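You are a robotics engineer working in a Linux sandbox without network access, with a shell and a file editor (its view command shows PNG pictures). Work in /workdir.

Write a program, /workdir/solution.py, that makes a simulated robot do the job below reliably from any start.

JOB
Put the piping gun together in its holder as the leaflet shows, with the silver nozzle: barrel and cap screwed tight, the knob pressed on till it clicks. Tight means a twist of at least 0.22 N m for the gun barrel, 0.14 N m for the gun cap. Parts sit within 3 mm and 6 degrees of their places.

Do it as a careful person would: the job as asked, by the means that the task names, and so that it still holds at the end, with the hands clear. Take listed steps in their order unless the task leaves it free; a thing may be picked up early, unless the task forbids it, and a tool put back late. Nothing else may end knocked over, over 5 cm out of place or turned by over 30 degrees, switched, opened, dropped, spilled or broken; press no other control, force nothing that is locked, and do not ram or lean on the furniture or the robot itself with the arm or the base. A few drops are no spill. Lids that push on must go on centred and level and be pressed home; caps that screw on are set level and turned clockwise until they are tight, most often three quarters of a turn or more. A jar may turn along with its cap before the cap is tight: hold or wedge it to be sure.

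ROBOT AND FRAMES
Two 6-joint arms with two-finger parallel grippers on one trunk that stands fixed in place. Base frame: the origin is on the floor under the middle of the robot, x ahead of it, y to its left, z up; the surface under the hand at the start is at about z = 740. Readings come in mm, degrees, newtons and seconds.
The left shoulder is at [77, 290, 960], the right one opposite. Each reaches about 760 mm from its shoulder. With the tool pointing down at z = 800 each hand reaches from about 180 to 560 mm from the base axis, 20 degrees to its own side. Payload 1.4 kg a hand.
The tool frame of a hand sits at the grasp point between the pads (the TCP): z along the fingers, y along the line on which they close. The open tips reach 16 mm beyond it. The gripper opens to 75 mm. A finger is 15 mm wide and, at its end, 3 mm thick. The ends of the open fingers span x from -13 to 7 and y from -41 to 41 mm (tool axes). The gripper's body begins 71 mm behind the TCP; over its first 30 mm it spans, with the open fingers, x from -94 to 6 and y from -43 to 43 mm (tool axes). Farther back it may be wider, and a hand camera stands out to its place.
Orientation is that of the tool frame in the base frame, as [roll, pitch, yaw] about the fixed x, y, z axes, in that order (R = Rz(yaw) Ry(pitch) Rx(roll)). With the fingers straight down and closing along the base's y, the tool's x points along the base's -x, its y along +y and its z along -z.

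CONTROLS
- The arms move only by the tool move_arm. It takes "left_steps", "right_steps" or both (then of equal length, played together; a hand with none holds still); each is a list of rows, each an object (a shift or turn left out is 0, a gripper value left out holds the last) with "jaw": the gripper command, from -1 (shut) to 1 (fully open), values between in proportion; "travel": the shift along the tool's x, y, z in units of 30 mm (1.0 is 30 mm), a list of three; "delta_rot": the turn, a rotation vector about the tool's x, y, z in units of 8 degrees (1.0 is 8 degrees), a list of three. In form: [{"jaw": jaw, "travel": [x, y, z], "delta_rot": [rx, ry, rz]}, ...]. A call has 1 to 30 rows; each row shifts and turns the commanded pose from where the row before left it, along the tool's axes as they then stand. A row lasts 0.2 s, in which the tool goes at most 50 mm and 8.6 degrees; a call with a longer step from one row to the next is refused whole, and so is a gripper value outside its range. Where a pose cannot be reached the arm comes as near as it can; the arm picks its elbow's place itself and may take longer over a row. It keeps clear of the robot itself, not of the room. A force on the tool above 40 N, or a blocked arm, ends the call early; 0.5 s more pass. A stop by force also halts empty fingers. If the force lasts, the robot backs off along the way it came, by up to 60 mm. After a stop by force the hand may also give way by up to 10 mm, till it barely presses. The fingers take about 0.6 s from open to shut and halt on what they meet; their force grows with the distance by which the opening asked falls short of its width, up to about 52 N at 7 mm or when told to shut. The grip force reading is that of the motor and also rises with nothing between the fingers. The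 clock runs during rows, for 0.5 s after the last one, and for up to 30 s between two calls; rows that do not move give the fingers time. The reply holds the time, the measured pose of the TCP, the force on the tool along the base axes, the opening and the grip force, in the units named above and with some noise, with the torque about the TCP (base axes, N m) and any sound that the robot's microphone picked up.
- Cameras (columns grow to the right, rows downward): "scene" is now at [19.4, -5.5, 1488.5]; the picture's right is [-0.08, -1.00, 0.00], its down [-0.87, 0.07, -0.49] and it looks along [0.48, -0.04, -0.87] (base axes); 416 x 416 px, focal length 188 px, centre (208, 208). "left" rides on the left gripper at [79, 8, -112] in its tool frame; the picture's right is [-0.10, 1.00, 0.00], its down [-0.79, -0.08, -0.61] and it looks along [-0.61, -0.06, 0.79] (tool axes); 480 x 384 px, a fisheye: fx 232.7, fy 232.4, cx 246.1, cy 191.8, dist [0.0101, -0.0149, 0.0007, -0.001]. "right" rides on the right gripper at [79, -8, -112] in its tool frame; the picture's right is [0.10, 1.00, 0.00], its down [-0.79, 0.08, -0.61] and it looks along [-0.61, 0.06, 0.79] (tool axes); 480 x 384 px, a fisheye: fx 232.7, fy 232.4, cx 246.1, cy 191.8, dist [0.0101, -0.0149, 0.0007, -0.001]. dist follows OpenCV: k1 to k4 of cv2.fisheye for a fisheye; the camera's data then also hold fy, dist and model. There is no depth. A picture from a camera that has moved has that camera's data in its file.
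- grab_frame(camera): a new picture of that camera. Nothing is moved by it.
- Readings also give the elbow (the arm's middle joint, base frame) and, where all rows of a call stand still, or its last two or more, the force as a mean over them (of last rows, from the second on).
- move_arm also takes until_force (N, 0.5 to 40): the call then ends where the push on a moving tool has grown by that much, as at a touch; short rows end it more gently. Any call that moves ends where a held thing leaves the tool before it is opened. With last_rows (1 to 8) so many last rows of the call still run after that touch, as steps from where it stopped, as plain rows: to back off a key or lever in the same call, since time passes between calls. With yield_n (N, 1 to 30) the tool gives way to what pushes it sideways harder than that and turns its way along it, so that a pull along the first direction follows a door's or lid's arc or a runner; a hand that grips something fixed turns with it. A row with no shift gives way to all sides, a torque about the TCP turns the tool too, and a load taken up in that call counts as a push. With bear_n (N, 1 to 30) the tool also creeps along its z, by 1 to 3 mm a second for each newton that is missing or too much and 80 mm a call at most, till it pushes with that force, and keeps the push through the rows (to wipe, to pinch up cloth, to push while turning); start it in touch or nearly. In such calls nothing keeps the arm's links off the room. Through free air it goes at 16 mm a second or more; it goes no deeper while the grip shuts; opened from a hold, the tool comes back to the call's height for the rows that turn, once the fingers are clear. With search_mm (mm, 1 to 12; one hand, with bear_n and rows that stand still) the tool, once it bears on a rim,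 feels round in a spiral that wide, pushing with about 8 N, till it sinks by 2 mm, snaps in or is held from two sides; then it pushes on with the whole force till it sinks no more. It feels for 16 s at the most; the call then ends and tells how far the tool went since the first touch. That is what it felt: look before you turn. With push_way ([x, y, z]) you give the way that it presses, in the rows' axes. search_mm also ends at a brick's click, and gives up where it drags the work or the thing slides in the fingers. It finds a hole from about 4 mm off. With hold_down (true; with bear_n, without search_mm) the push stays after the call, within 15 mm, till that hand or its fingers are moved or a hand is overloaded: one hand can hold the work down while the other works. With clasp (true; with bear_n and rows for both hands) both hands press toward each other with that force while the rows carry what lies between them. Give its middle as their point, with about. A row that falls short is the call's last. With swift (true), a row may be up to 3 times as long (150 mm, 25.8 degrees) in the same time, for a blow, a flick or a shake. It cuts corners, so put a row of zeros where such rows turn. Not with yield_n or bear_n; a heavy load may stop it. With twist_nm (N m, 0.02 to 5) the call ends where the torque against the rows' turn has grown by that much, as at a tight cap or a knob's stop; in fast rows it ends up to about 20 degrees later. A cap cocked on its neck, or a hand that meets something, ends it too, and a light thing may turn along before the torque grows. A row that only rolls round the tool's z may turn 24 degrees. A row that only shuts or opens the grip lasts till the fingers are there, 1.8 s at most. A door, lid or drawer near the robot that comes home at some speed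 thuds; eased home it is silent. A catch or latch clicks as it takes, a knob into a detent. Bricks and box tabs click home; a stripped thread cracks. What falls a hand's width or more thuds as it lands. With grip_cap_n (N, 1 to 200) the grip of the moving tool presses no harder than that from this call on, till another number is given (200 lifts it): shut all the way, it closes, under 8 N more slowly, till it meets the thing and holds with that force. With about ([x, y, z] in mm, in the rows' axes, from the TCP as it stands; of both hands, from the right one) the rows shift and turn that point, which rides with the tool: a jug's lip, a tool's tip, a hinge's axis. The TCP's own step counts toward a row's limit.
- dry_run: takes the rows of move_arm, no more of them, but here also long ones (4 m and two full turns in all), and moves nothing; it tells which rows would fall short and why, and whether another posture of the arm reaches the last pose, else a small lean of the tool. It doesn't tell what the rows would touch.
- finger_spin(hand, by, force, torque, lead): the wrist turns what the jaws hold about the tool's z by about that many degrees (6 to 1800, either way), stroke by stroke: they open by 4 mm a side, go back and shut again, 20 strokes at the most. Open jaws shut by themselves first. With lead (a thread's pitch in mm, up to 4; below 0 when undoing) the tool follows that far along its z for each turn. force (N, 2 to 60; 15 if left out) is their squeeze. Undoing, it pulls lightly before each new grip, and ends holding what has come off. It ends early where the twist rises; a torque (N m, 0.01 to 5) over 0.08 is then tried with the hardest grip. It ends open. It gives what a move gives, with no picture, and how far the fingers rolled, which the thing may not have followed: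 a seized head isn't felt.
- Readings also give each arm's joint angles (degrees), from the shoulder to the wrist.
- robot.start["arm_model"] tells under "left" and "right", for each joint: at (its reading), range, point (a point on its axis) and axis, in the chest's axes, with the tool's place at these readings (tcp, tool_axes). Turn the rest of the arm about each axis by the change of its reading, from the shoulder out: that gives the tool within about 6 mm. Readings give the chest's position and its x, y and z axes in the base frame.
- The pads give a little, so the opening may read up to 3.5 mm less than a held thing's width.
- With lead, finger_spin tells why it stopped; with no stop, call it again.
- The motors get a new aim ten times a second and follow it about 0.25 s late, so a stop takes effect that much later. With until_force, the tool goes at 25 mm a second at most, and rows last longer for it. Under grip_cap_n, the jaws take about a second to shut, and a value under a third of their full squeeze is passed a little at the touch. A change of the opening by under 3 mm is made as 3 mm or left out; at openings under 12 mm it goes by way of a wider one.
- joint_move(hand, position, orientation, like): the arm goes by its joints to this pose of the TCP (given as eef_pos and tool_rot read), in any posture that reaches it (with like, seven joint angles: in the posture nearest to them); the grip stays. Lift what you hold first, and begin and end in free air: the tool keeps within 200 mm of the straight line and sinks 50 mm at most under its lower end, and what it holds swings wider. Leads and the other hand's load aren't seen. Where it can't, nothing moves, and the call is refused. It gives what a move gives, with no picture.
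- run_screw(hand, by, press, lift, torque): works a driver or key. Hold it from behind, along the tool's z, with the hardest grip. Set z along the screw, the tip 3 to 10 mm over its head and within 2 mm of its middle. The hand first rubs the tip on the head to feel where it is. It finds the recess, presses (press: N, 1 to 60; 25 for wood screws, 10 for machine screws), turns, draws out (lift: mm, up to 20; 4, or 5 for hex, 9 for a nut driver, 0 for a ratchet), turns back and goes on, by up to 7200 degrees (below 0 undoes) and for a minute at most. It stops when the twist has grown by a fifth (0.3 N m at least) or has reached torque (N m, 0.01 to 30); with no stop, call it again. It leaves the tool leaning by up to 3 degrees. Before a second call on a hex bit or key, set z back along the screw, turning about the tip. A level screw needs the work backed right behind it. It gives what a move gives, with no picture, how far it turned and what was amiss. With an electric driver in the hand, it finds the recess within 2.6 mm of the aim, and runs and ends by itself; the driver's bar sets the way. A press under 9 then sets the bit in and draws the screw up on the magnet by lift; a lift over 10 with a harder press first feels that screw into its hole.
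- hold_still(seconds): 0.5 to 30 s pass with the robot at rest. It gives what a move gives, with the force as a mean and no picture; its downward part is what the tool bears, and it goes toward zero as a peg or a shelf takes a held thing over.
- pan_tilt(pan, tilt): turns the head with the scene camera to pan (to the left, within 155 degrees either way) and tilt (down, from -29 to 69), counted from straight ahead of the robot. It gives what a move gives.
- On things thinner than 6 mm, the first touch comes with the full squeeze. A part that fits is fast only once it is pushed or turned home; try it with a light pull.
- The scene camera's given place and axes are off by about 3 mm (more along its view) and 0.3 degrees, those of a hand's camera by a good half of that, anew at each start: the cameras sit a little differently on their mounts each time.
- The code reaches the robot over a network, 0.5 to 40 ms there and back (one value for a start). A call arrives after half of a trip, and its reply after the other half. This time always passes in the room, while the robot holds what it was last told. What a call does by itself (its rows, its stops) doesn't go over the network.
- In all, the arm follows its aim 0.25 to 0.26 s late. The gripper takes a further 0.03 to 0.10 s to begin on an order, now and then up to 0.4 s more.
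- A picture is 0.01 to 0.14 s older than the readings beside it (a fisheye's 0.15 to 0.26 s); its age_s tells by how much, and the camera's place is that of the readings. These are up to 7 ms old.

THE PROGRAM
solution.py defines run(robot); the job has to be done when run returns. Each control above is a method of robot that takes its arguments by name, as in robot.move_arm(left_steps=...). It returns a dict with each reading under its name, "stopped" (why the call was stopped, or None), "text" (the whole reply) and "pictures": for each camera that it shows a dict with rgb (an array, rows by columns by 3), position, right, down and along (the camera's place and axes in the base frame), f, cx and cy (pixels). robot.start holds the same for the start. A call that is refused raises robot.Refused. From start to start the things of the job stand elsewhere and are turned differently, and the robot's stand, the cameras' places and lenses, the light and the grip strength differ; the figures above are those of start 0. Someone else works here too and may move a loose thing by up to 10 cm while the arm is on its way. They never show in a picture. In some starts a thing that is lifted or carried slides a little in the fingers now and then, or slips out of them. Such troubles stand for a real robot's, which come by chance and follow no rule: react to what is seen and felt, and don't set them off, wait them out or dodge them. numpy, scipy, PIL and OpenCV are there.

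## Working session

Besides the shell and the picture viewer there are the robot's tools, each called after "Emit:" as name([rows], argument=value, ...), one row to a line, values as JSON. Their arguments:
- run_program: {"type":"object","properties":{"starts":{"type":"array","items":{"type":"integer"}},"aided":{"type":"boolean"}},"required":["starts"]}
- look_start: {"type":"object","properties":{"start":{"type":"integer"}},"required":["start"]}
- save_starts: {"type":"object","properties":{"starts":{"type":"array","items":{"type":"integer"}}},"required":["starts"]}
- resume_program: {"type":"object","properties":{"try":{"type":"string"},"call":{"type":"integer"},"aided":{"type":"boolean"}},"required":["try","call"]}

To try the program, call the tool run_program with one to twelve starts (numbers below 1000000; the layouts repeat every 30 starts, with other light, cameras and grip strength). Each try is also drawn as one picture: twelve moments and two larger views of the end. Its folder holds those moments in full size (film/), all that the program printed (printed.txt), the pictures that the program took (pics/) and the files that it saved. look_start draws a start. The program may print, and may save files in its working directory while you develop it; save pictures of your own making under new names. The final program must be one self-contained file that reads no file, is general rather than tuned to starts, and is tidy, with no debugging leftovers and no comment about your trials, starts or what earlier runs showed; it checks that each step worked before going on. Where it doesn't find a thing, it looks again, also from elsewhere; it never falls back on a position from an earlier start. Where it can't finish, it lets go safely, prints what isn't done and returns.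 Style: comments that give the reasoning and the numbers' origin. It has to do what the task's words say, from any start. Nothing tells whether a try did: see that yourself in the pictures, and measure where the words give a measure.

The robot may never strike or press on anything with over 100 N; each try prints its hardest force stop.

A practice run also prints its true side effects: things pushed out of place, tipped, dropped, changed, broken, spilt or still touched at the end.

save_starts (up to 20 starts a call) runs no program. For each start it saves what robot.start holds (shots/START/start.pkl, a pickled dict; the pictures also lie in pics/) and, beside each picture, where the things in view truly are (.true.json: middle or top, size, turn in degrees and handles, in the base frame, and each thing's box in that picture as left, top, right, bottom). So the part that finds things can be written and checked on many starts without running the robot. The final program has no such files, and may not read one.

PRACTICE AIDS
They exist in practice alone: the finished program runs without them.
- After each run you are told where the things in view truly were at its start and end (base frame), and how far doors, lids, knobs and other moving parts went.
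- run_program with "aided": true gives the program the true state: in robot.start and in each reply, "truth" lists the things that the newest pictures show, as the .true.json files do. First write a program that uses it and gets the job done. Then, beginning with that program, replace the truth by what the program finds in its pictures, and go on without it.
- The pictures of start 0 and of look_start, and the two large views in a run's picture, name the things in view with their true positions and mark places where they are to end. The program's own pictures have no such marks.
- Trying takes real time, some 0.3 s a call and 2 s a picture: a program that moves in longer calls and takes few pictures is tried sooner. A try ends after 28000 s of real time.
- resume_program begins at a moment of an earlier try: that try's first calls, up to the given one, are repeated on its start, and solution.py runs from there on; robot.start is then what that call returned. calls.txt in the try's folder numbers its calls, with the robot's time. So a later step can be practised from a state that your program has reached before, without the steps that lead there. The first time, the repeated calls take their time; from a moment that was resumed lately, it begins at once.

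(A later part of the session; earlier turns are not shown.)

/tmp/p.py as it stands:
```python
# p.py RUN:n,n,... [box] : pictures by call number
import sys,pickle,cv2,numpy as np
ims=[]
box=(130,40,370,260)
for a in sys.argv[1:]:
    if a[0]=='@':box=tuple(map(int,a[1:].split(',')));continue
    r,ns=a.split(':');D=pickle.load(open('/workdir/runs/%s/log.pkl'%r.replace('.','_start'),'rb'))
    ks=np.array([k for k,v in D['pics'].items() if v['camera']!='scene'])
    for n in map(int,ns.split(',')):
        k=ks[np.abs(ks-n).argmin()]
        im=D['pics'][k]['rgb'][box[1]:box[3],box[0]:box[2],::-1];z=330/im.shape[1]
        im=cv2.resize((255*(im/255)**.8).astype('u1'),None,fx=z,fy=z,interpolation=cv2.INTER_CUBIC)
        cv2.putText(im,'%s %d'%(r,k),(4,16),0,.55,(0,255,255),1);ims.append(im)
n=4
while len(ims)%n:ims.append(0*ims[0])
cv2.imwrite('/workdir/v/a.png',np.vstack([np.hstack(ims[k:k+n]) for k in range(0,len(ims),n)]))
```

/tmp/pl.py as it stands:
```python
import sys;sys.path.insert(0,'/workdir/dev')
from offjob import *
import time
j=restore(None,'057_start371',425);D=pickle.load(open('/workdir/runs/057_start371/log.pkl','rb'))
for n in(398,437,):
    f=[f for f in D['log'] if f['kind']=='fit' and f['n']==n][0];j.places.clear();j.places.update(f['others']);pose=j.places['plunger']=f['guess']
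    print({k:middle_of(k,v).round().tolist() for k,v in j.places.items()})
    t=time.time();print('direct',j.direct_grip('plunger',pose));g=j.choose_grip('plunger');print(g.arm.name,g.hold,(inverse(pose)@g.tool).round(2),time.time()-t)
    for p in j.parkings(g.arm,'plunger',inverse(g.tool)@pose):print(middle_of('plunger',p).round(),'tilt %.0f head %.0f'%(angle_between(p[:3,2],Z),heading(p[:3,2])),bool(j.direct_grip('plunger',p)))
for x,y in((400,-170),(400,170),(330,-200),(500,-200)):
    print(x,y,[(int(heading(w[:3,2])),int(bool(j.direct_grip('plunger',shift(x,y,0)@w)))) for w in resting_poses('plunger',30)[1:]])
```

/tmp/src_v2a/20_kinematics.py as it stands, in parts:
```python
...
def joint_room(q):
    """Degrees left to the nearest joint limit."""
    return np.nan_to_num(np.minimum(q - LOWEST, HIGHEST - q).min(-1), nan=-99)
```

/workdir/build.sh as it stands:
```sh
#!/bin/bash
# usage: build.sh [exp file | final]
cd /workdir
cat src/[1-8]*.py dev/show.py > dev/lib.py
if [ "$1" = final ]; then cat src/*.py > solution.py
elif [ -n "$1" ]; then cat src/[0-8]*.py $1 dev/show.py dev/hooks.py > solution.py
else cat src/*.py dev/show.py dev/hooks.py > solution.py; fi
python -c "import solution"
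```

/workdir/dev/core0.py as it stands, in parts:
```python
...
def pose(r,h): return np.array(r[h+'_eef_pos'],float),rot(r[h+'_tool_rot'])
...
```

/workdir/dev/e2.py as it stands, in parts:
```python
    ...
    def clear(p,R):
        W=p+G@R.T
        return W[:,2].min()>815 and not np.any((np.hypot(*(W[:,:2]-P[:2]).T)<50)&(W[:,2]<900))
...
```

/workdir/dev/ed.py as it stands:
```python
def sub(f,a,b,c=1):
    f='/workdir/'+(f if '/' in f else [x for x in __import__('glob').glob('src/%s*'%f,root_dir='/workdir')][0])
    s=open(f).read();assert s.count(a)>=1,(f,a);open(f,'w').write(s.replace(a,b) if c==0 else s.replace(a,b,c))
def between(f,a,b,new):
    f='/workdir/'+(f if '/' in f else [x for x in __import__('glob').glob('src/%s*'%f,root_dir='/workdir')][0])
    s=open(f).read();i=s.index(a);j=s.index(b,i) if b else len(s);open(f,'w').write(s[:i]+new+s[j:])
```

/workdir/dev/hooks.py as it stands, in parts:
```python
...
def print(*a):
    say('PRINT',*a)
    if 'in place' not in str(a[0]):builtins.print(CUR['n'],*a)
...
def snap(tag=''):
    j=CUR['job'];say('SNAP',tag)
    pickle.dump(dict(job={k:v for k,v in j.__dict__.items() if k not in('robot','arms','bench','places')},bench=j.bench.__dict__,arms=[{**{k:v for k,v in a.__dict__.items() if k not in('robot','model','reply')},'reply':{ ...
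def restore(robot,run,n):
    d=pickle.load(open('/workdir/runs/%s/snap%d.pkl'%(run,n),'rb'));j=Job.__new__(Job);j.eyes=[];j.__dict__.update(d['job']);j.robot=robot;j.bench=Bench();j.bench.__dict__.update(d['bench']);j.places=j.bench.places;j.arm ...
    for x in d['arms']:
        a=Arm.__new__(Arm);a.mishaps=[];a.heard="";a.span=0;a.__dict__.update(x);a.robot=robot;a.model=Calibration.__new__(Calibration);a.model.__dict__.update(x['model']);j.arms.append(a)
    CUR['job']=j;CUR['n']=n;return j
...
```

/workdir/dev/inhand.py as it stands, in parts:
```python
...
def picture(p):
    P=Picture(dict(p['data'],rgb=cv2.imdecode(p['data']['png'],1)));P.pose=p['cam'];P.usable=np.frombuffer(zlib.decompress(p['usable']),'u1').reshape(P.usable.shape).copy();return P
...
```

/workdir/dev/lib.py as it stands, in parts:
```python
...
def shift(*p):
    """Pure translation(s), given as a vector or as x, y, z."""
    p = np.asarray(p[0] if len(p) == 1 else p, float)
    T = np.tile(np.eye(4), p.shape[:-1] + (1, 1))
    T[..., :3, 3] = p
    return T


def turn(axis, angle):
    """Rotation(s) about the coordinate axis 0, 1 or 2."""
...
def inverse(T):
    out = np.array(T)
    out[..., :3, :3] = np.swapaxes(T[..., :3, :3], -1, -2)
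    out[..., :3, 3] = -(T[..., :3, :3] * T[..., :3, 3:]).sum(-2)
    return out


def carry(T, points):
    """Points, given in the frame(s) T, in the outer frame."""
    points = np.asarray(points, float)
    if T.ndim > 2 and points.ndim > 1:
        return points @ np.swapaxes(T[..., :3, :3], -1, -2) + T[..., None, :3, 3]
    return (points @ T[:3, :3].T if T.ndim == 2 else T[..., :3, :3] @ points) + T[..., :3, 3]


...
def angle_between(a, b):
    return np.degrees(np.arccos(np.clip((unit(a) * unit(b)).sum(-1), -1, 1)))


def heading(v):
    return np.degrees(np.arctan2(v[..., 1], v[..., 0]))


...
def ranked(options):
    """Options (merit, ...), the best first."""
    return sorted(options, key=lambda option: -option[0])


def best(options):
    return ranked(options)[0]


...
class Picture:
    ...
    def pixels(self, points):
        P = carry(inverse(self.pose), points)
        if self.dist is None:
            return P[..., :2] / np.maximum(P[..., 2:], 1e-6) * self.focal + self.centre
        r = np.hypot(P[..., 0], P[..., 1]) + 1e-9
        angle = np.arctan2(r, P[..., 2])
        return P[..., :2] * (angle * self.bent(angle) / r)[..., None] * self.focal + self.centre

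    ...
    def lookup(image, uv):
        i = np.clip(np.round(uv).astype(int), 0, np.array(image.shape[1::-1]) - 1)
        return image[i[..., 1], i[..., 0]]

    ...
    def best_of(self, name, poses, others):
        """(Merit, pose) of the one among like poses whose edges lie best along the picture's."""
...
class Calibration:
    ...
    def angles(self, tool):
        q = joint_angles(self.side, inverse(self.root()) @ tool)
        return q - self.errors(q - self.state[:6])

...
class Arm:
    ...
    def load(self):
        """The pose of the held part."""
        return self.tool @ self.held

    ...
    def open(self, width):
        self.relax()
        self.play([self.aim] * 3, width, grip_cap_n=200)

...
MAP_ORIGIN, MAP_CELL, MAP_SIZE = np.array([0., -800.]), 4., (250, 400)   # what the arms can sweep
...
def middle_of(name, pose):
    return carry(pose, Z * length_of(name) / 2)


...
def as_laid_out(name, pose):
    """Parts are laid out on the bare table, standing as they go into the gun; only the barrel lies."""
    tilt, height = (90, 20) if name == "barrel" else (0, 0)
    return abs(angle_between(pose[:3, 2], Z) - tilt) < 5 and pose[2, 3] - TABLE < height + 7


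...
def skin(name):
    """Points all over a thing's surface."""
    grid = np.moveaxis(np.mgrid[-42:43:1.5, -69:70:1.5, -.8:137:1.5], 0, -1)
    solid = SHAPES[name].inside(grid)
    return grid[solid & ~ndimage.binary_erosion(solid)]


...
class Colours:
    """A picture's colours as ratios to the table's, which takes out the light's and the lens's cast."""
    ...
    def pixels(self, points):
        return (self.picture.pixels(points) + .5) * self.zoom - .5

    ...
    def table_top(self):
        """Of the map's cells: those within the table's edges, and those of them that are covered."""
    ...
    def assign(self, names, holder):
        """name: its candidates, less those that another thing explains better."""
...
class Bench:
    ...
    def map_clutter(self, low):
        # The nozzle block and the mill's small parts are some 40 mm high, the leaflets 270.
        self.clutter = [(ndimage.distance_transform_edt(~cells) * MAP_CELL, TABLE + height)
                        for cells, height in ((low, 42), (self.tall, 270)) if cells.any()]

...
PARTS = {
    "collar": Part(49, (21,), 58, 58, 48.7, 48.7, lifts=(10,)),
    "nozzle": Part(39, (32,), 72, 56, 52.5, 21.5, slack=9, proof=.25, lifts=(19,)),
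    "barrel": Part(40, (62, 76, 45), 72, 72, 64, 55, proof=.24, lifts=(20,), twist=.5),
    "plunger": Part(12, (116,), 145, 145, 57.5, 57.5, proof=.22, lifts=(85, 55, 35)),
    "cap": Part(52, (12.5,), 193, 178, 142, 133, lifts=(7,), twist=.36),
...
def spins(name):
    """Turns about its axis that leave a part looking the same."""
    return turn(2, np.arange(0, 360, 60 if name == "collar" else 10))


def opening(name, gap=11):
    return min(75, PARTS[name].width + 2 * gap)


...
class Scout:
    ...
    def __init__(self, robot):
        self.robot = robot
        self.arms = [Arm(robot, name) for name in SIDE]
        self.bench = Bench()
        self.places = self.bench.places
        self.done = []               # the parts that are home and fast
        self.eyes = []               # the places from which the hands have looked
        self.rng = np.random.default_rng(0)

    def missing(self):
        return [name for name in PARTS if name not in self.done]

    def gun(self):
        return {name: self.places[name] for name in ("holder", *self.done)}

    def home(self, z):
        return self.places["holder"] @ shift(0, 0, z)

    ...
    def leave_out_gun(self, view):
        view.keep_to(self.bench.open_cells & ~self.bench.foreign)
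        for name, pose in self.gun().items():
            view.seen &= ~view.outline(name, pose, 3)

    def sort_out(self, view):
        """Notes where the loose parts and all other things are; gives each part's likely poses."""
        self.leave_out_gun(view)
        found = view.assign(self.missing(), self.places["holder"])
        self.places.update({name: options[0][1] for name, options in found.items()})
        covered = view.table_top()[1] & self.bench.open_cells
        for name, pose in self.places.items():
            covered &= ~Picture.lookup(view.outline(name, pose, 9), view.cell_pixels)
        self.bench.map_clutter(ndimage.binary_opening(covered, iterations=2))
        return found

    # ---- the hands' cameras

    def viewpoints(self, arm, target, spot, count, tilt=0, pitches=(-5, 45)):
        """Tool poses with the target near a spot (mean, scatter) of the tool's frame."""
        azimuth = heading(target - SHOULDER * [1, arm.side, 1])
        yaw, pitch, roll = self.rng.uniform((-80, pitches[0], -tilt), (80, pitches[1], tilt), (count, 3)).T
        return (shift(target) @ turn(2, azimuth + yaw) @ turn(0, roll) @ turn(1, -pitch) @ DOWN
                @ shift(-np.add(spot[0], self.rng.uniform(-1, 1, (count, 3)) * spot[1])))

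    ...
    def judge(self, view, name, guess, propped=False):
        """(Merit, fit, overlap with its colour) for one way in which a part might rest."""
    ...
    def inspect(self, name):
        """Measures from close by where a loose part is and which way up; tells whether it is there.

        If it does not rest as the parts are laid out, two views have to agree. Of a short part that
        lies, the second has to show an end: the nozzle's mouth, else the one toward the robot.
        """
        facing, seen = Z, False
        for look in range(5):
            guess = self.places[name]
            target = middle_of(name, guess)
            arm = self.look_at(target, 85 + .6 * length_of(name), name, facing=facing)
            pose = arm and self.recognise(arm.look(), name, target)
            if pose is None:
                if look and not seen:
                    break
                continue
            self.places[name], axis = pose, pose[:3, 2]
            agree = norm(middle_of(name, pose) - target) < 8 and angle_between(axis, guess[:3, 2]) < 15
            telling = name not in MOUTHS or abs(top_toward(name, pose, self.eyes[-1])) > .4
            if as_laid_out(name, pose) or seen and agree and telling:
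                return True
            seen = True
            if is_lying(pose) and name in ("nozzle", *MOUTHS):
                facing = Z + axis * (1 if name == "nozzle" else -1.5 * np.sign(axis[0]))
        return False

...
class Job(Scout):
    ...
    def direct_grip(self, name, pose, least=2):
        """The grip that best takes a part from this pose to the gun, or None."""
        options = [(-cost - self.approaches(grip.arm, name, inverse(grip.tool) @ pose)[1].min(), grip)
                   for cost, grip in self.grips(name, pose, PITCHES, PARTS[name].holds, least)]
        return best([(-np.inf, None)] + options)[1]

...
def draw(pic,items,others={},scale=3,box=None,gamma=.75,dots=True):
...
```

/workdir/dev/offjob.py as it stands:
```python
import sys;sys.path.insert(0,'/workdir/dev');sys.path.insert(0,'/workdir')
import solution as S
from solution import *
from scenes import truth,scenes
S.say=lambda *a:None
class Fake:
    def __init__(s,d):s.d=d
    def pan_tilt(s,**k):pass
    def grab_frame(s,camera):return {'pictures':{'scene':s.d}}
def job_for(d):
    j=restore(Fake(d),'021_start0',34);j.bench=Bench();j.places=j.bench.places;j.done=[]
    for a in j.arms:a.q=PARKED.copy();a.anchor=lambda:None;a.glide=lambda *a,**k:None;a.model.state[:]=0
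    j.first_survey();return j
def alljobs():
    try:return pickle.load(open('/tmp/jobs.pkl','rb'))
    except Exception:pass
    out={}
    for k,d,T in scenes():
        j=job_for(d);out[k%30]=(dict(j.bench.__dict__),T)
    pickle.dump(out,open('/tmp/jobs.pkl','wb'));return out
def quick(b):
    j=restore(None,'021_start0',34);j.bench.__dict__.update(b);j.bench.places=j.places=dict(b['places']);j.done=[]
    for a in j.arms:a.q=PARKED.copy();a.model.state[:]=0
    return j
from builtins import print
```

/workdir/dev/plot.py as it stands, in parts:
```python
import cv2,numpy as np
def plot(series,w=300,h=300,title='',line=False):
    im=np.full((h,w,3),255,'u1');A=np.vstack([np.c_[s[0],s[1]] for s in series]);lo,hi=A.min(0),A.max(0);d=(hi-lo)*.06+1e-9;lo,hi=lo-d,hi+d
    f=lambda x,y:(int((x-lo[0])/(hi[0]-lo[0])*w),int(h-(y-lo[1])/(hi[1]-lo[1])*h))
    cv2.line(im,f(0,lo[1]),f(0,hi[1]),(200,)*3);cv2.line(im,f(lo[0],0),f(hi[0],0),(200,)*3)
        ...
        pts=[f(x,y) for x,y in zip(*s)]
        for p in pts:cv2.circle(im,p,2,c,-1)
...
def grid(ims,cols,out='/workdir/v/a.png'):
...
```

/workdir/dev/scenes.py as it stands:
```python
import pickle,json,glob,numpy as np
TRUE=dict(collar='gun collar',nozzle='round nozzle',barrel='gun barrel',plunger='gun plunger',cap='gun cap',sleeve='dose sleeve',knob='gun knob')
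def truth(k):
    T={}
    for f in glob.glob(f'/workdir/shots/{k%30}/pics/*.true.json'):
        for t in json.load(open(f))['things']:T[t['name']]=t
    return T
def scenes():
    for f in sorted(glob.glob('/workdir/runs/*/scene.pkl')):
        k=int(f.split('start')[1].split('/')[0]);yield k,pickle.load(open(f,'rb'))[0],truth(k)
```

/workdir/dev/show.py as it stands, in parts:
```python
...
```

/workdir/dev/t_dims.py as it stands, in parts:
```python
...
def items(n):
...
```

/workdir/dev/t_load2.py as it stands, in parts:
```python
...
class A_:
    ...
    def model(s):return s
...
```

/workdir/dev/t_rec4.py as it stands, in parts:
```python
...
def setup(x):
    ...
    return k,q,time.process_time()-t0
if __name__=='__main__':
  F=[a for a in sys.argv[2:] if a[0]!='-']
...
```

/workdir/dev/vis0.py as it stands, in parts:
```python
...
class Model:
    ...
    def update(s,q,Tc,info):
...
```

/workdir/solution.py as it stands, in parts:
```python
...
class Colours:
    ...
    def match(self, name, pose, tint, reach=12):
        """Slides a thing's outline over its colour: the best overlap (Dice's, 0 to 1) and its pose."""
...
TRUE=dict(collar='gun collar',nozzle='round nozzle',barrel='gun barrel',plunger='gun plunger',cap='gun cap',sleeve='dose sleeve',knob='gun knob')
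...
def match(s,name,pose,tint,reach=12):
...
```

```bash
cd /workdir && cat > /tmp/pl2.py <<'E'
import sys;sys.path.insert(0,'/workdir/dev')
from offjob import *
j=restore(None,'057_start371',425);D=pickle.load(open('/workdir/runs/057_start371/log.pkl','rb'))
print(j.places['holder'][:3,3])
for n in(410,446,485):
    m=[f for f in D['log'] if f['kind']=='move' and f['n']==n+1][0];arm=[a for a in j.arms if a.name==m['arm']][0];held=m['held']
    j.places.pop('plunger',None)
    part=PARTS['plunger'];tools=j.home(part.rest)@spins('plunger')@inverse(held)
    print(n,'tool in part',(inverse(held))[:3,2:].T.round(2).tolist())
    rise=part.clear+20-part.rest
    q=np.array([arm.model.angles(shift(0,0,z)@tools) for z in np.linspace(0,rise,5)])
    reach=joint_room(q).min(0)
    for k in np.argsort(-reach)[:4]:
        room=j.bench.room(arm,q[:,k],opening('plunger',7),('holder','plunger',*j.done))
        print('  ',k,'reach %.1f'%reach[k],joint_room(q[:,k]).round(1),'room',room.round(1),q[-1,k].round())
E
python /tmp/pl2.py; cat src/20_kinematics.py
```

```text
[438.66  -1.52 740.  ]
410 tool in part [[0.75, -0.43, 0.51], [-8.53, 5.65, 30.56]]
   5 reach -61.9 [-61.9 -60.8 -59.  -56.4 -53. ] room [-69.6 -42.8 -15.9   2.7   3.1] [  52.   57.  134. -141.  119.  -19.]
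   4 reach -62.0 [-62.  -61.  -59.4 -57.1 -54. ] room [-69.6 -42.8 -15.9   7.4   7.7] [  57.   59.  128. -142.  131.  -29.]
   6 reach -62.2 [-62.2 -61.1 -59.2 -56.5 -52.9] room [-69.6 -42.8 -15.9  -2.7  -2.3] [  47.   56.  138. -141.  107.  -10.]
   9 reach -62.2 [-62.2 -61.2 -59.4 -56.8 -53.5] room [-69.6 -42.8 -15.9   5.2   5.5] [  30.   57.  135. -142.   67.   15.]
446 tool in part [[0.8, -0.29, 0.52], [-7.95, 3.29, 29.67]]
   4 reach -61.9 [-61.9 -60.9 -59.2 -56.7 -53.4] room [-71.  -44.2 -17.3   0.4   0.5] [  52.   58.  134. -141.  119.  -19.]
   3 reach -62.1 [-62.1 -61.2 -59.6 -57.4 -54.4] room [-71.  -44.2 -17.3   4.9   5. ] [  56.   60.  128. -142.  130.  -29.]
   8 reach -62.2 [-62.2 -61.2 -59.5 -57.  -53.8] room [-71.  -44.2 -17.3   2.7   2.8] [  30.   58.  134. -142.   67.   16.]
   5 reach -62.2 [-62.2 -61.2 -59.4 -56.7 -53.3] room [-71.  -44.2 -17.3  -5.2  -5. ] [  47.   57.  137. -141.  107.  -10.]
485 tool in part [[0.74, -0.43, 0.51], [-8.55, 5.56, 31.03]]
   5 reach -61.9 [-61.9 -60.8 -58.9 -56.4 -53. ] room [-69.2 -42.3 -15.4   3.    3.4] [  52.   57.  134. -141.  120.  -18.]
   4 reach -62.0 [-62.  -61.  -59.4 -57.1 -54. ] room [-69.2 -42.3 -15.4   7.6   7.9] [  57.   59.  128. -142.  131.  -29.]
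   9 reach -62.2 [-62.2 -61.1 -59.3 -56.7 -53.4] room [-69.2 -42.3 -15.4   4.8   5.2] [  30.   57.  135. -141.   67.   16.]
   6 reach -62.2 [-62.2 -61.  -59.1 -56.4 -52.8] room [-69.2 -42.3 -15.4  -2.5  -2. ] [  47.   56.  138. -141.  107.  -10.]


# ---------------------------------------------------------------- kinematics
# Lengths and ranges are those of robot.start["arm_model"]; its third joint is locked and left out.

SIDE = {"left": 1, "right": -1}
SHOULDER = np.array([60., 300., 960.])
OUTSET, UPPER_ARM, FOREARM, WRIST, HAND = 20, 264, (245, 0, 60), 74, (-44, 0, -166.3)
LOWEST = np.array([-148, -88, 30, -88, 2, -118.])    # elbow: 30, short of the stretched arm at 14
HIGHEST = np.array([173, 118, 175, 88, 178, 118.])
DOWN = turn(1, 180)                                  # tool with its fingers down, closing along y


def links(side, q):
    """The frames behind the six joints, and the tool's frame."""
    q = np.moveaxis(np.asarray(q, float), -1, 0)
    steps = (shift(SHOULDER * [1, side, 1]) @ turn(2, -side * q[0]),
             shift(OUTSET, 0, 0) @ turn(1, q[1]),
             shift(0, 0, UPPER_ARM) @ turn(1, q[2] - 90),
             shift(FOREARM) @ turn(1, q[3] - 90),
             shift(0, 0, -WRIST) @ turn(0, side * (q[4] - 90)),
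             turn(2, side * q[5]),
             shift(HAND) @ DOWN)
    frames = [steps[0]]
    for step in steps[1:]:
        frames.append(frames[-1] @ step)
    return frames


def forward(side, q):
    return links(side, q)[-1]


def jacobian(side, q, point):
    """Shift of the point (mm) and turn of the tool (degrees) for one degree of each joint."""
    frames = links(side, q)[:6]
    axes = np.stack([F[..., :3, k] * s for F, k, s in
                     zip(frames, (2, 1, 1, 1, 0, 2), (-side, 1, 1, 1, side, side))], -1)
    levers = np.stack([point - F[..., :3, 3] for F in frames], -1)
    return np.concatenate([np.radians(np.cross(axes, levers, axis=-2)), axes], -2)


def joint_angles(side, T):
    """Joint angles for the tool pose(s) T, elbow up; NaN where the arm is too short."""
    T = T @ DOWN @ shift(-np.array(HAND))
    w = T[..., :3, 3] - SHOULDER * [1, side, 1]
    azimuth = heading(w)
    R = turn(2, -azimuth) @ T
    pitch = np.arctan2(R[..., 0, 2], R[..., 2, 2])
    x = np.hypot(w[..., 0], w[..., 1]) + WRIST * np.sin(pitch) - OUTSET
    z = w[..., 2] + WRIST * np.cos(pitch)
    a, b, c = UPPER_ARM, norm(FOREARM), np.hypot(x, z)
    with np.errstate(invalid="ignore"):
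        lean = 90 - np.degrees(np.arctan2(z, x) + np.arccos((a * a + c * c - b * b) / (2 * a * c)))
        elbow = 180 - np.degrees(np.arccos((a * a + b * b - c * c) / (2 * a * b))
                                 - np.arctan2(FOREARM[2], FOREARM[0]))
    return np.stack([-side * azimuth, lean, elbow, wrap(np.degrees(pitch) + 180 - lean - elbow),
                     90 - side * np.degrees(np.arcsin(np.clip(R[..., 1, 2], -1, 1))),
                     side * np.degrees(np.arctan2(R[..., 1, 0], R[..., 1, 1]))], -1)


def joint_room(q):
    """Degrees left to the nearest joint limit."""
    return np.nan_to_num(np.minimum(q - LOWEST, HIGHEST - q).min(-1), nan=-99)
```

```bash
cd /workdir && python /tmp/pl.py 2>&1 | head -70
```

```text
{'holder': [439.0, -2.0, 769.0], 'knob': [313.0, -79.0, 752.0], 'sleeve': [474.0, -243.0, 751.0], 'cap': [628.0, -240.0, 749.0], 'collar': [439.0, -2.0, 800.0], 'nozzle': [439.0, -2.0, 778.0], 'barrel': [439.0, -2.0, 840.0], 'plunger': [578.0, 24.0, 751.0]}
direct None
right 35 [[ 0.43  0.5   0.75 -7.18]
 [-0.25  0.87 -0.43  4.15]
 [-0.87  0.    0.5  31.37]
 [ 0.    0.    0.    1.  ]] 0.7855610847473145
[ 364. -296.  751.] tilt 95 head 30 True
[ 368. -192.  751.] tilt 95 head 60 True
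[ 364. -296.  751.] tilt 95 head -30 True
[ 316. -244.  751.] tilt 95 head 60 True
[ 368. -192.  751.] tilt 95 head -30 True
[ 364. -296.  751.] tilt 95 head 60 True
[ 364. -296.  751.] tilt 95 head -60 True
[ 368. -192.  751.] tilt 95 head 90 True
[ 368. -192.  751.] tilt 95 head 30 True
[ 316. -244.  751.] tilt 95 head 90 True
[ 316. -244.  751.] tilt 95 head -60 True
[ 368. -192.  751.] tilt 95 head -60 True
{'holder': [439.0, -2.0, 769.0], 'knob': [313.0, -79.0, 752.0], 'sleeve': [474.0, -243.0, 751.0], 'cap': [628.0, -240.0, 749.0], 'collar': [439.0, -2.0, 800.0], 'nozzle': [439.0, -2.0, 778.0], 'barrel': [439.0, -2.0, 840.0], 'plunger': [369.0, -175.0, 751.0]}
direct Grip(arm=<solution.Arm object at 0x7fe320d6cf50>, tool=array([[  -0.88,   -0.41,   -0.23,  415.72],
       [  -0.39,    0.91,   -0.1 , -153.94],
       [   0.25,   -0.  ,   -0.97,  757.98],
       [   0.  ,    0.  ,    0.  ,    1.  ]]), hold=116, width=34)
right 116 [[ -0.15   0.5    0.85  -9.72]
 [  0.09   0.87  -0.49   5.61]
 [ -0.98   0.    -0.17 118.34]
 [  0.     0.     0.     1.  ]] 0.1892566680908203
[ 364. -296.  751.] tilt 95 head 0 True
[ 316. -244.  751.] tilt 95 head 0 True
[ 368. -192.  751.] tilt 95 head 30 True
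[ 316. -244.  751.] tilt 95 head 30 True
[ 364. -296.  751.] tilt 95 head -30 True
[ 368. -192.  751.] tilt 95 head 0 True
[ 364. -296.  751.] tilt 95 head 30 True
[ 316. -244.  751.] tilt 95 head -30 True
[ 368. -192.  751.] tilt 95 head -30 True
[ 364. -296.  751.] tilt 95 head -60 True
[ 316. -244.  751.] tilt 95 head 60 True
[ 364. -296.  751.] tilt 95 head 60 True
400 -170 [(0, 1), (29, 1), (59, 1), (90, 0), (119, 1), (150, 1), (180, 1), (-149, 1), (-120, 1), (-90, 1), (-59, 1), (-30, 1)]
400 170 [(0, 0), (29, 0), (59, 0), (90, 0), (119, 1), (150, 1), (180, 1), (-149, 1), (-120, 1), (-90, 0), (-59, 0), (-30, 0)]
330 -200 [(0, 1), (29, 1), (59, 1), (90, 1), (119, 1), (150, 0), (180, 0), (-149, 0), (-120, 1), (-90, 1), (-59, 1), (-30, 1)]
500 -200 [(0, 0), (29, 0), (59, 1), (90, 1), (119, 1), (150, 1), (180, 1), (-149, 0), (-120, 1), (-90, 0), (-59, 1), (-30, 1)]
```

```bash
cd /workdir && cat > /tmp/pl3.py <<'E'
import sys;sys.path.insert(0,'/workdir/dev')
from offjob import *
D=pickle.load(open('/workdir/runs/057_start371/log.pkl','rb'))
j=restore(None,'057_start371',461)
ims=[]
for n,cl in((437,j.bench.clutter),(473,D['bench']['clutter'])):
    f=[f for f in D['log'] if f['kind']=='fit' and f['n']>=n][0];j.places.clear();j.places.update(f['others']);pose=j.places['plunger']=f['guess'];j.bench.clutter=cl
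    print(f['n'],f['name'],middle_of('plunger',pose),'direct',bool(j.direct_grip('plunger',pose)),bool(j.direct_grip('plunger',pose,-4)))
    im=np.dstack([(cl[0][0]<1)*255,j.bench.open_cells*80,j.bench.tall*255]).astype('u1')
    for name,p in j.places.items():
        for P in carry(p,skin(name)[::5]):
            c=((P[:2]-MAP_ORIGIN)/MAP_CELL).round().astype(int);im[c[0],c[1],1]=255
    ims.append(cv2.resize(im[40:200,80:320][::-1,::-1],None,fx=3,fy=3,interpolation=0))
cv2.imwrite('/workdir/v/a.png',np.hstack(ims))
E
python /tmp/pl3.py
```

```text
437 plunger [ 368.56 -174.86  751.  ] direct False True
473 plunger [ 369.46 -293.32  751.09] direct False True
```

View /workdir/v/a.png

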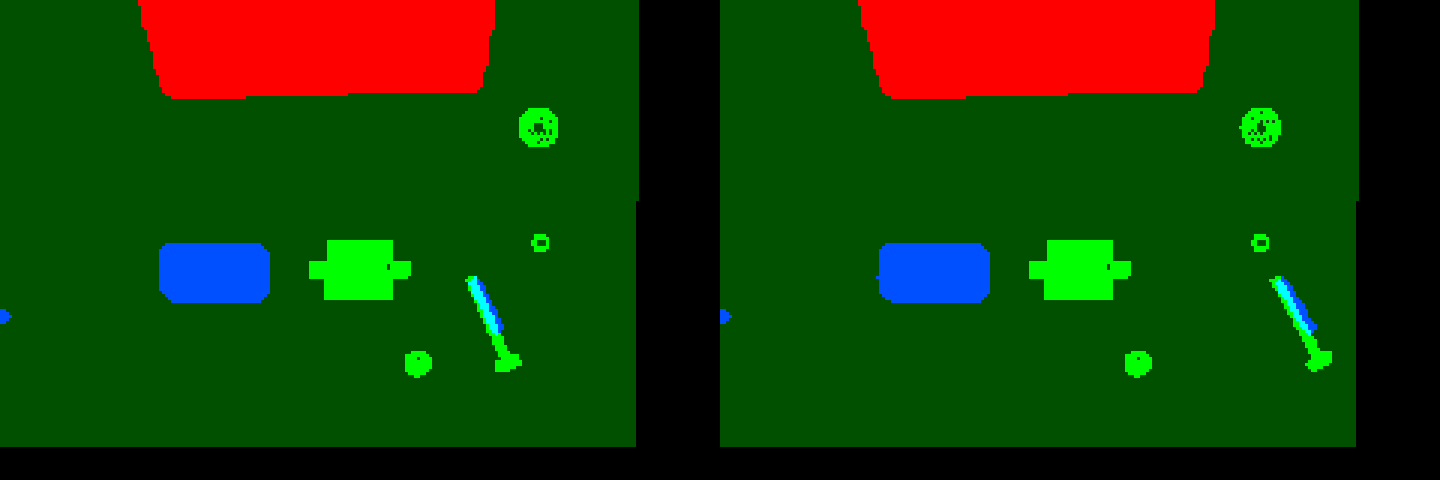

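```bash
cd /workdir && PYTHONPATH=dev python - <<'E'
from ed import *
between('80','''        self.leave_out_gun(view)
        found = view.assign(self.missing(), self.places["holder"])
        self.places.update''','''    # ---- the hands' cameras''','''        self.leave_out_gun(view)
        found = view.assign(self.missing(), self.places["holder"])
        self.places.update({name: options[0][1] for name, options in found.items()})
        self.head_view, self.unexplained = view, view.table_top()[1] & self.bench.open_cells
        self.note_clutter(self.places)
        return found

    def note_clutter(self, names):
        """What the head saw on the table is clutter, unless a part at its present pose explains it."""
        for name in names:
            outline = self.head_view.outline(name, self.places[name], 9)
            self.unexplained &= ~Picture.lookup(outline, self.head_view.cell_pixels)
        self.bench.map_clutter(ndimage.binary_opening(self.unexplained, iterations=2))

''')
sub('80','''            if as_laid_out(name, pose) or seen and agree and telling:
                return True
''','''            if as_laid_out(name, pose) or seen and agree and telling:
                self.note_clutter([name])
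                return True
''')
sub('80','''        self.eyes = []               # the places from which the hands have looked
''','''        self.eyes = []               # the places from which the hands have looked
        self.head_view = None        # the head's last picture
        self.unexplained = None      # cells of the map that it shows covered, but by no known part
''')
sub('dev/hooks.py',"if k not in('robot','arms','bench','places')}","if k not in('robot','arms','bench','places','head_view')}")
E
./build.sh; for s in 358 359 360 361 362 363 364 365 366 367; do echo "== $s"; grep -E "DROP|> confirm|PRINT" runs/056_start$s/dbg.txt | head -5 | cut -c1-100; grep -E "fit collar" runs/056_start$s/dbg.txt | tail -1 | sed 's/.*tilt [0-9.]* \[/[/'; done; python /tmp/p.py @90,0,400,262 057.372:120,123 057.373:117,121
```

```text
== 358
[66 136] DROP collar [ 1.  3. 78.] r 4.18
[67 138] PRINT Trouble: test drop of the collar at 4.
[71 142] > confirm collar 52.70
[102 205] PRINT Trouble: the collar is nowhere to be seen.
[105 209] > confirm collar 52.70
[386.0, -94.0, 809.0] yaw 117.0 tilt 26
== 359
[65 126] DROP collar [ 6. 21. 79.] r 18.78
[66 128] PRINT Trouble: test drop of the collar at 19.
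[70 133] > confirm collar 52.70
[118 227] PRINT Trouble: the collar is no longer there.
[158 310] PRINT Trouble: the collar is nowhere to be seen.
[396.0, 123.0, 811.0] yaw 130.0 tilt 0
== 360
[65 135] DROP collar [-12.  -2.  74.] r 10.26
[66 137] PRINT Trouble: test drop of the collar at 10.
[70 141] > confirm collar 52.70
[103 226] PRINT Trouble: the collar is nowhere to be seen.
[106 230] > confirm collar 52.70
[428.0, 0.0, 808.0] yaw -27.0 tilt 20
== 361
[63 126] DROP collar [-13. -18.  79.] r 24.60
[64 128] PRINT Trouble: test drop of the collar at 25.
[68 133] > confirm collar 52.70
[94 202] PRINT Trouble: the collar is no longer there.
[143 314] PRINT Trouble: the collar is nowhere to be seen.
[369.0, 31.0, 811.0] yaw 150.0 tilt 0
== 362
[66 131] DROP collar [ -1. -10.  80.] r 12.50
[67 132] PRINT Trouble: test drop of the collar at 12.
[71 137] > confirm collar 52.70
[99 205] PRINT Trouble: the collar is nowhere to be seen.
[102 209] > confirm collar 52.70
[485.0, -2.0, 813.0] yaw 0.0 tilt 69
== 363
[64 132] DROP collar [-2. -4. 79.] r 7.57
[65 134] PRINT Trouble: test drop of the collar at 8.
[69 138] > confirm collar 52.70
[114 249] PRINT Trouble: the collar is nowhere to be seen.
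[151 342] PRINT Trouble: the collar is nowhere to be seen.
[382.0, 44.0, 808.0] yaw -85.0 tilt 20
== 364
[64 129] DROP collar [-4. -1. 79.] r 1.46
[65 131] PRINT Trouble: test drop of the collar at 1.
[69 136] > confirm collar 52.70
[100 206] PRINT Trouble: the collar is nowhere to be seen.
[103 210] > confirm collar 52.70
[418.0, 50.0, 811.0] yaw -19.0 tilt 0
== 365
[65 126] DROP collar [ 3. 14. 79.] r 14.42
[66 128] PRINT Trouble: test drop of the collar at 14.
[70 132] > confirm collar 52.70
[104 212] PRINT Trouble: the collar is nowhere to be seen.
[107 216] > confirm collar 52.70
[390.0, 57.0, 809.0] yaw -34.0 tilt 22
== 366
[64 133] DROP collar [-11. -12.  79.] r 18.60
[65 134] PRINT Trouble: test drop of the collar at 19.
[69 139] > confirm collar 52.70
[102 230] PRINT Trouble: the collar is nowhere to be seen.
[105 233] > confirm collar 52.70
[432.0, -5.0, 809.0] yaw -32.0 tilt 14
== 367
[70 153] DROP collar [11.  7. 79.] r 13.35
[71 154] PRINT Trouble: test drop of the collar at 13.
[75 159] > confirm collar 52.70
[107 227] PRINT Trouble: the collar is nowhere to be seen.
[110 231] > confirm collar 52.70
[392.0, -50.0, 809.0] yaw -150.0 tilt 15
```

View /workdir/v/a.png

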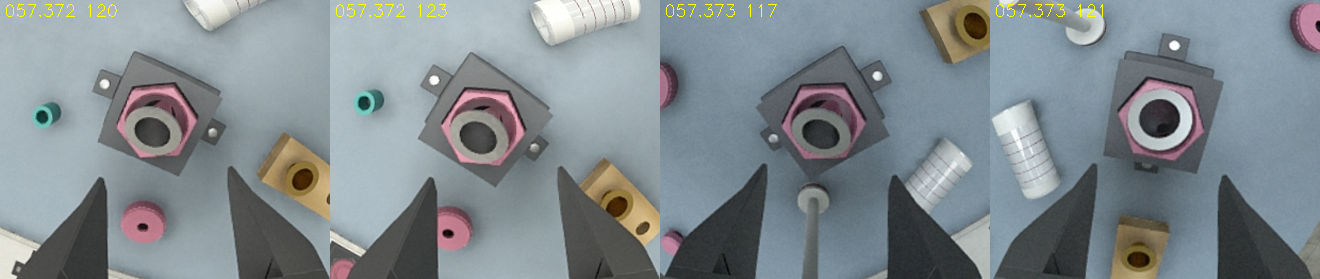

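```bash
cd /workdir && cat > dev/mkperch.py <<'E'
# collects the confirm views that follow a forced drop
import sys,pickle,re,glob,os;sys.path.insert(0,'/workdir/dev');sys.path.insert(0,'/workdir')
from solution import *
from builtins import print
out=[]
for r in sys.argv[1:]:
  for d in sorted(glob.glob(f'/workdir/runs/{r}_start*')):
    D=pickle.load(open(d+'/log.pkl','rb'));L=open(d+'/dbg.txt').read().split('\n');dropped=None;rng=[];a=None
    for l in L:
        m=re.match(r'\[(\d+) \d+\] (.*)',l)
        if not m:continue
        n,t=int(m[1]),m[2]
        if t.startswith('DROP'):dropped=t.split()[1]
        if t.startswith('> pick'):dropped=None
        if dropped and t.startswith('> confirm'):a=n
        if a and t.startswith('< confirm'):
            if 'False' in t:rng.append((dropped,a,n))
            a=None
    for name,a,b in rng:
        for n in range(a,b+1):
            F=[f for f in D['log'] if f['kind']=='fit' and f['n']==n and f['name']==name]
            if not F:continue
            f=F[-1];p=D['pics'][n];t=p.get('truth');t=t['things'] if isinstance(t,dict) else t
            t=next((x for x in t or () if x['name']==TRUE[name]),None)
            out.append(dict(run=os.path.basename(d),n=n,name=name,pic={k:v for k,v in p.items() if k!='truth'},cam=f['cam'],usable=f['usable'],places=f['others'],truth=t,open=D['bench']['open_cells'],foreign=D['bench']['foreign'],done=list(PARTS)[:list(PARTS).index(name)]))
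print(len(out),[(x['run'][-3:],x['n'],x['name'][:3]) for x in out])
pickle.dump(out,open('/tmp/rec/perch.pkl','wb'))
E
python dev/mkperch.py 056 057 | cut -c1-3000
```

```text
83 [('358', 74, 'col'), ('358', 77, 'col'), ('358', 108, 'col'), ('358', 111, 'col'), ('358', 142, 'col'), ('358', 145, 'col'), ('359', 73, 'col'), ('359', 76, 'col'), ('360', 73, 'col'), ('360', 77, 'col'), ('360', 109, 'col'), ('360', 113, 'col'), ('360', 144, 'col'), ('360', 148, 'col'), ('360', 181, 'col'), ('360', 185, 'col'), ('361', 71, 'col'), ('361', 74, 'col'), ('362', 74, 'col'), ('362', 78, 'col'), ('362', 106, 'col'), ('362', 110, 'col'), ('362', 138, 'col'), ('362', 142, 'col'), ('362', 171, 'col'), ('362', 175, 'col'), ('363', 72, 'col'), ('363', 75, 'col'), ('364', 72, 'col'), ('364', 75, 'col'), ('364', 106, 'col'), ('364', 109, 'col'), ('364', 140, 'col'), ('364', 143, 'col'), ('364', 175, 'col'), ('364', 178, 'col'), ('365', 73, 'col'), ('365', 76, 'col'), ('365', 110, 'col'), ('365', 113, 'col'), ('365', 145, 'col'), ('365', 148, 'col'), ('365', 182, 'col'), ('365', 187, 'col'), ('366', 73, 'col'), ('366', 77, 'col'), ('366', 168, 'bar'), ('366', 171, 'bar'), ('366', 374, 'plu'), ('366', 378, 'plu'), ('366', 652, 'sle'), ('366', 655, 'sle'), ('366', 744, 'kno'), ('366', 748, 'kno'), ('367', 78, 'col'), ('367', 81, 'col'), ('367', 114, 'col'), ('367', 117, 'col'), ('367', 150, 'col'), ('367', 153, 'col'), ('367', 186, 'col'), ('367', 189, 'col'), ('368', 120, 'noz'), ('368', 123, 'noz'), ('369', 294, 'plu'), ('369', 297, 'plu'), ('370', 148, 'bar'), ('370', 151, 'bar'), ('370', 361, 'plu'), ('370', 364, 'plu'), ('370', 508, 'cap'), ('370', 716, 'sle'), ('370', 720, 'sle'), ('370', 813, 'kno'), ('370', 816, 'kno'), ('371', 153, 'bar'), ('371', 157, 'bar'), ('371', 355, 'plu'), ('371',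 358, 'plu'), ('372', 120, 'noz'), ('372', 123, 'noz'), ('373', 117, 'noz'), ('373', 121, 'noz')]
```

```bash
cd /workdir && cat > dev/t_perch.py <<'E'
import sys;sys.path.insert(0,'/workdir/dev')
from t_rec4 import *
from plot import grid as G
def tumbled():
    return [turn(2, a) @ turn(1, tilt) for tilt in range(0, 181, 15)
            for a in np.linspace(0, 360, 1 + int(24 * np.sin(np.radians(tilt))), endpoint=False)]
def perched(self,picture,name):
    part=PARTS[name];view=Colours(picture,self.bench.open_cells)
    ways=[shift(*-middle_of(name,T)[:2],z-carry(T,skin(name))[:,2].min())@T for T0 in tumbled() for T in [T0@turn(2,s) for s in ((0,15,30,45) if name=='collar' else (0,))] for z in np.arange(part.rest,part.clear+4,6)]
    by=ranked(picture.best_of(name,self.home(0)@grid(26,2)@w,self.gun()) for w in ways)
    opts=[self.judge(view,name,g,propped=True) for _,g in by[:12]]
    return best(opts),view
def one(i):
    x=C[i];j,p=setup(x);t0=time.process_time();name=x['name']
    (m,f,o),view=perched(j,p,name);c=p.pixels(middle_of(name,f.pose))
    im=draw(p,[(name,f.pose)],j.gun(),2);im=cv2.copyMakeBorder(im,120,120,120,120,0);u,v=np.clip(c*2,0,(959,767)).astype(int);im=im[v:v+240,u:u+240].copy()
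    cv2.putText(im,'%s %d m%.2f s%.2f o%.2f'%(x['run'][-3:],x['n'],m,f.score,o),(4,16),0,.45,(0,255,255),1)
    t=x['truth'];return im,'%s %d %s m%.2f s%.2f o%.2f %s tilt %.0f head %.0f | %s %.0fs'%(x['run'][-3:],x['n'],name,m,f.score,o,middle_of(name,f.pose),angle_between(f.pose[:3,2],Z),heading(f.pose[:3,2]),t and (t['centre'],t['tilt']),time.process_time()-t0)
if __name__=='__main__':
    C=pickle.load(open('/tmp/rec/perch.pkl','rb'));C=[x for x in C if eval(sys.argv[1])]
    with Pool(2) as P:R=P.map(one,range(len(C)),1)
    for r in R:print(r[1])
    G([r[0] for r in R],min(6,len(R)))
E
nproc; time python dev/t_perch.py "x['n']<83 or x['name']=='nozzle'"
```

```text
2
358 74 collar m1.13 s0.80 o0.92 [391. -86. 806.] tilt 29 head -104 | ([386.0, -94.0, 809.0], 26) 17s
358 77 collar m1.10 s0.74 o0.95 [391. -86. 807.] tilt 26 head -95 | ([386.0, -94.0, 809.0], 26) 17s
359 73 collar m1.10 s0.75 o0.95 [397. 115. 808.] tilt 3 head -24 | ([396.0, 123.0, 811.0], 0) 17s
359 76 collar m1.17 s0.82 o0.94 [396. 115. 808.] tilt 2 head -94 | ([396.0, 123.0, 811.0], 0) 17s
360 73 collar m1.13 s0.77 o0.95 [429.  -0. 806.] tilt 21 head -1 | ([428.0, 0.0, 808.0], 20) 16s
360 77 collar m1.09 s0.73 o0.95 [429.   0. 806.] tilt 22 head 4 | ([428.0, 0.0, 808.0], 20) 17s
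361 71 collar m1.15 s0.79 o0.96 [370.  38. 808.] tilt 2 head -44 | ([369.0, 31.0, 811.0], 0) 16s
361 74 collar m1.11 s0.75 o0.94 [369.  38. 807.] tilt 2 head -156 | ([369.0, 31.0, 811.0], 0) 16s
362 74 collar m0.92 s0.62 o0.85 [482.   1. 815.] tilt 59 head 68 | ([485.0, -2.0, 813.0], 69) 17s
362 78 collar m1.11 s0.75 o0.95 [483.  -2. 811.] tilt 71 head 66 | ([485.0, -2.0, 813.0], 69) 16s
363 72 collar m1.08 s0.74 o0.93 [377.  38. 805.] tilt 23 head 58 | ([382.0, 44.0, 808.0], 20) 16s
363 75 collar m1.20 s0.84 o0.95 [378.  40. 806.] tilt 22 head 62 | ([382.0, 44.0, 808.0], 20) 16s
364 72 collar m1.05 s0.70 o0.95 [411.  56. 808.] tilt 2 head -92 | ([418.0, 50.0, 811.0], 0) 16s
364 75 collar m1.15 s0.81 o0.93 [411.  57. 808.] tilt 2 head -12 | ([418.0, 50.0, 811.0], 0) 16s
365 73 collar m1.06 s0.71 o0.95 [391.  55. 806.] tilt 23 head -120 | ([390.0, 57.0, 809.0], 22) 16s
365 76 collar m1.12 s0.77 o0.95 [390.  55. 807.] tilt 23 head -113 | ([390.0, 57.0, 809.0], 22) 16s
366 73 collar m1.12 s0.77 o0.95 [429.   0. 807.] tilt 17 head 58 | ([432.0, -5.0, 809.0], 14) 16s
366 77 collar m0.93 s0.58 o0.93 [428.   0. 807.] tilt 12 head 55 | ([432.0, -5.0, 809.0], 14) 16s
367 78 collar m1.02 s0.67 o0.93 [393. -51. 808.] tilt 16 head 166 | ([392.0, -50.0, 809.0], 15) 16s
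367 81 collar m0.91 s0.56 o0.93 [393. -50. 807.] tilt 14 head -175 | ([392.0, -50.0, 809.0], 15) 16s
368 120 nozzle m0.60 s0.68 o0.08 [ 379. -100.  813.] tilt 18 head -48 | None 6s
368 123 nozzle m0.50 s0.62 o0.01 [ 367. -103.  826.] tilt 140 head 4 | None 6s
372 120 nozzle m1.00 s0.80 o0.64 [436.  56. 806.] tilt 24 head -6 | None 6s
372 123 nozzle m0.94 s0.69 o0.76 [452.  57. 810.] tilt 46 head -169 | None 6s
373 117 nozzle m0.97 s0.79 o0.60 [491. -96. 808.] tilt 27 head -64 | None 5s
373 121 nozzle m1.17 s0.97 o0.64 [492. -96. 806.] tilt 26 head -70 | None 5s
real	3m2.621s
user	6m0.327s
sys	0m0.600s
```

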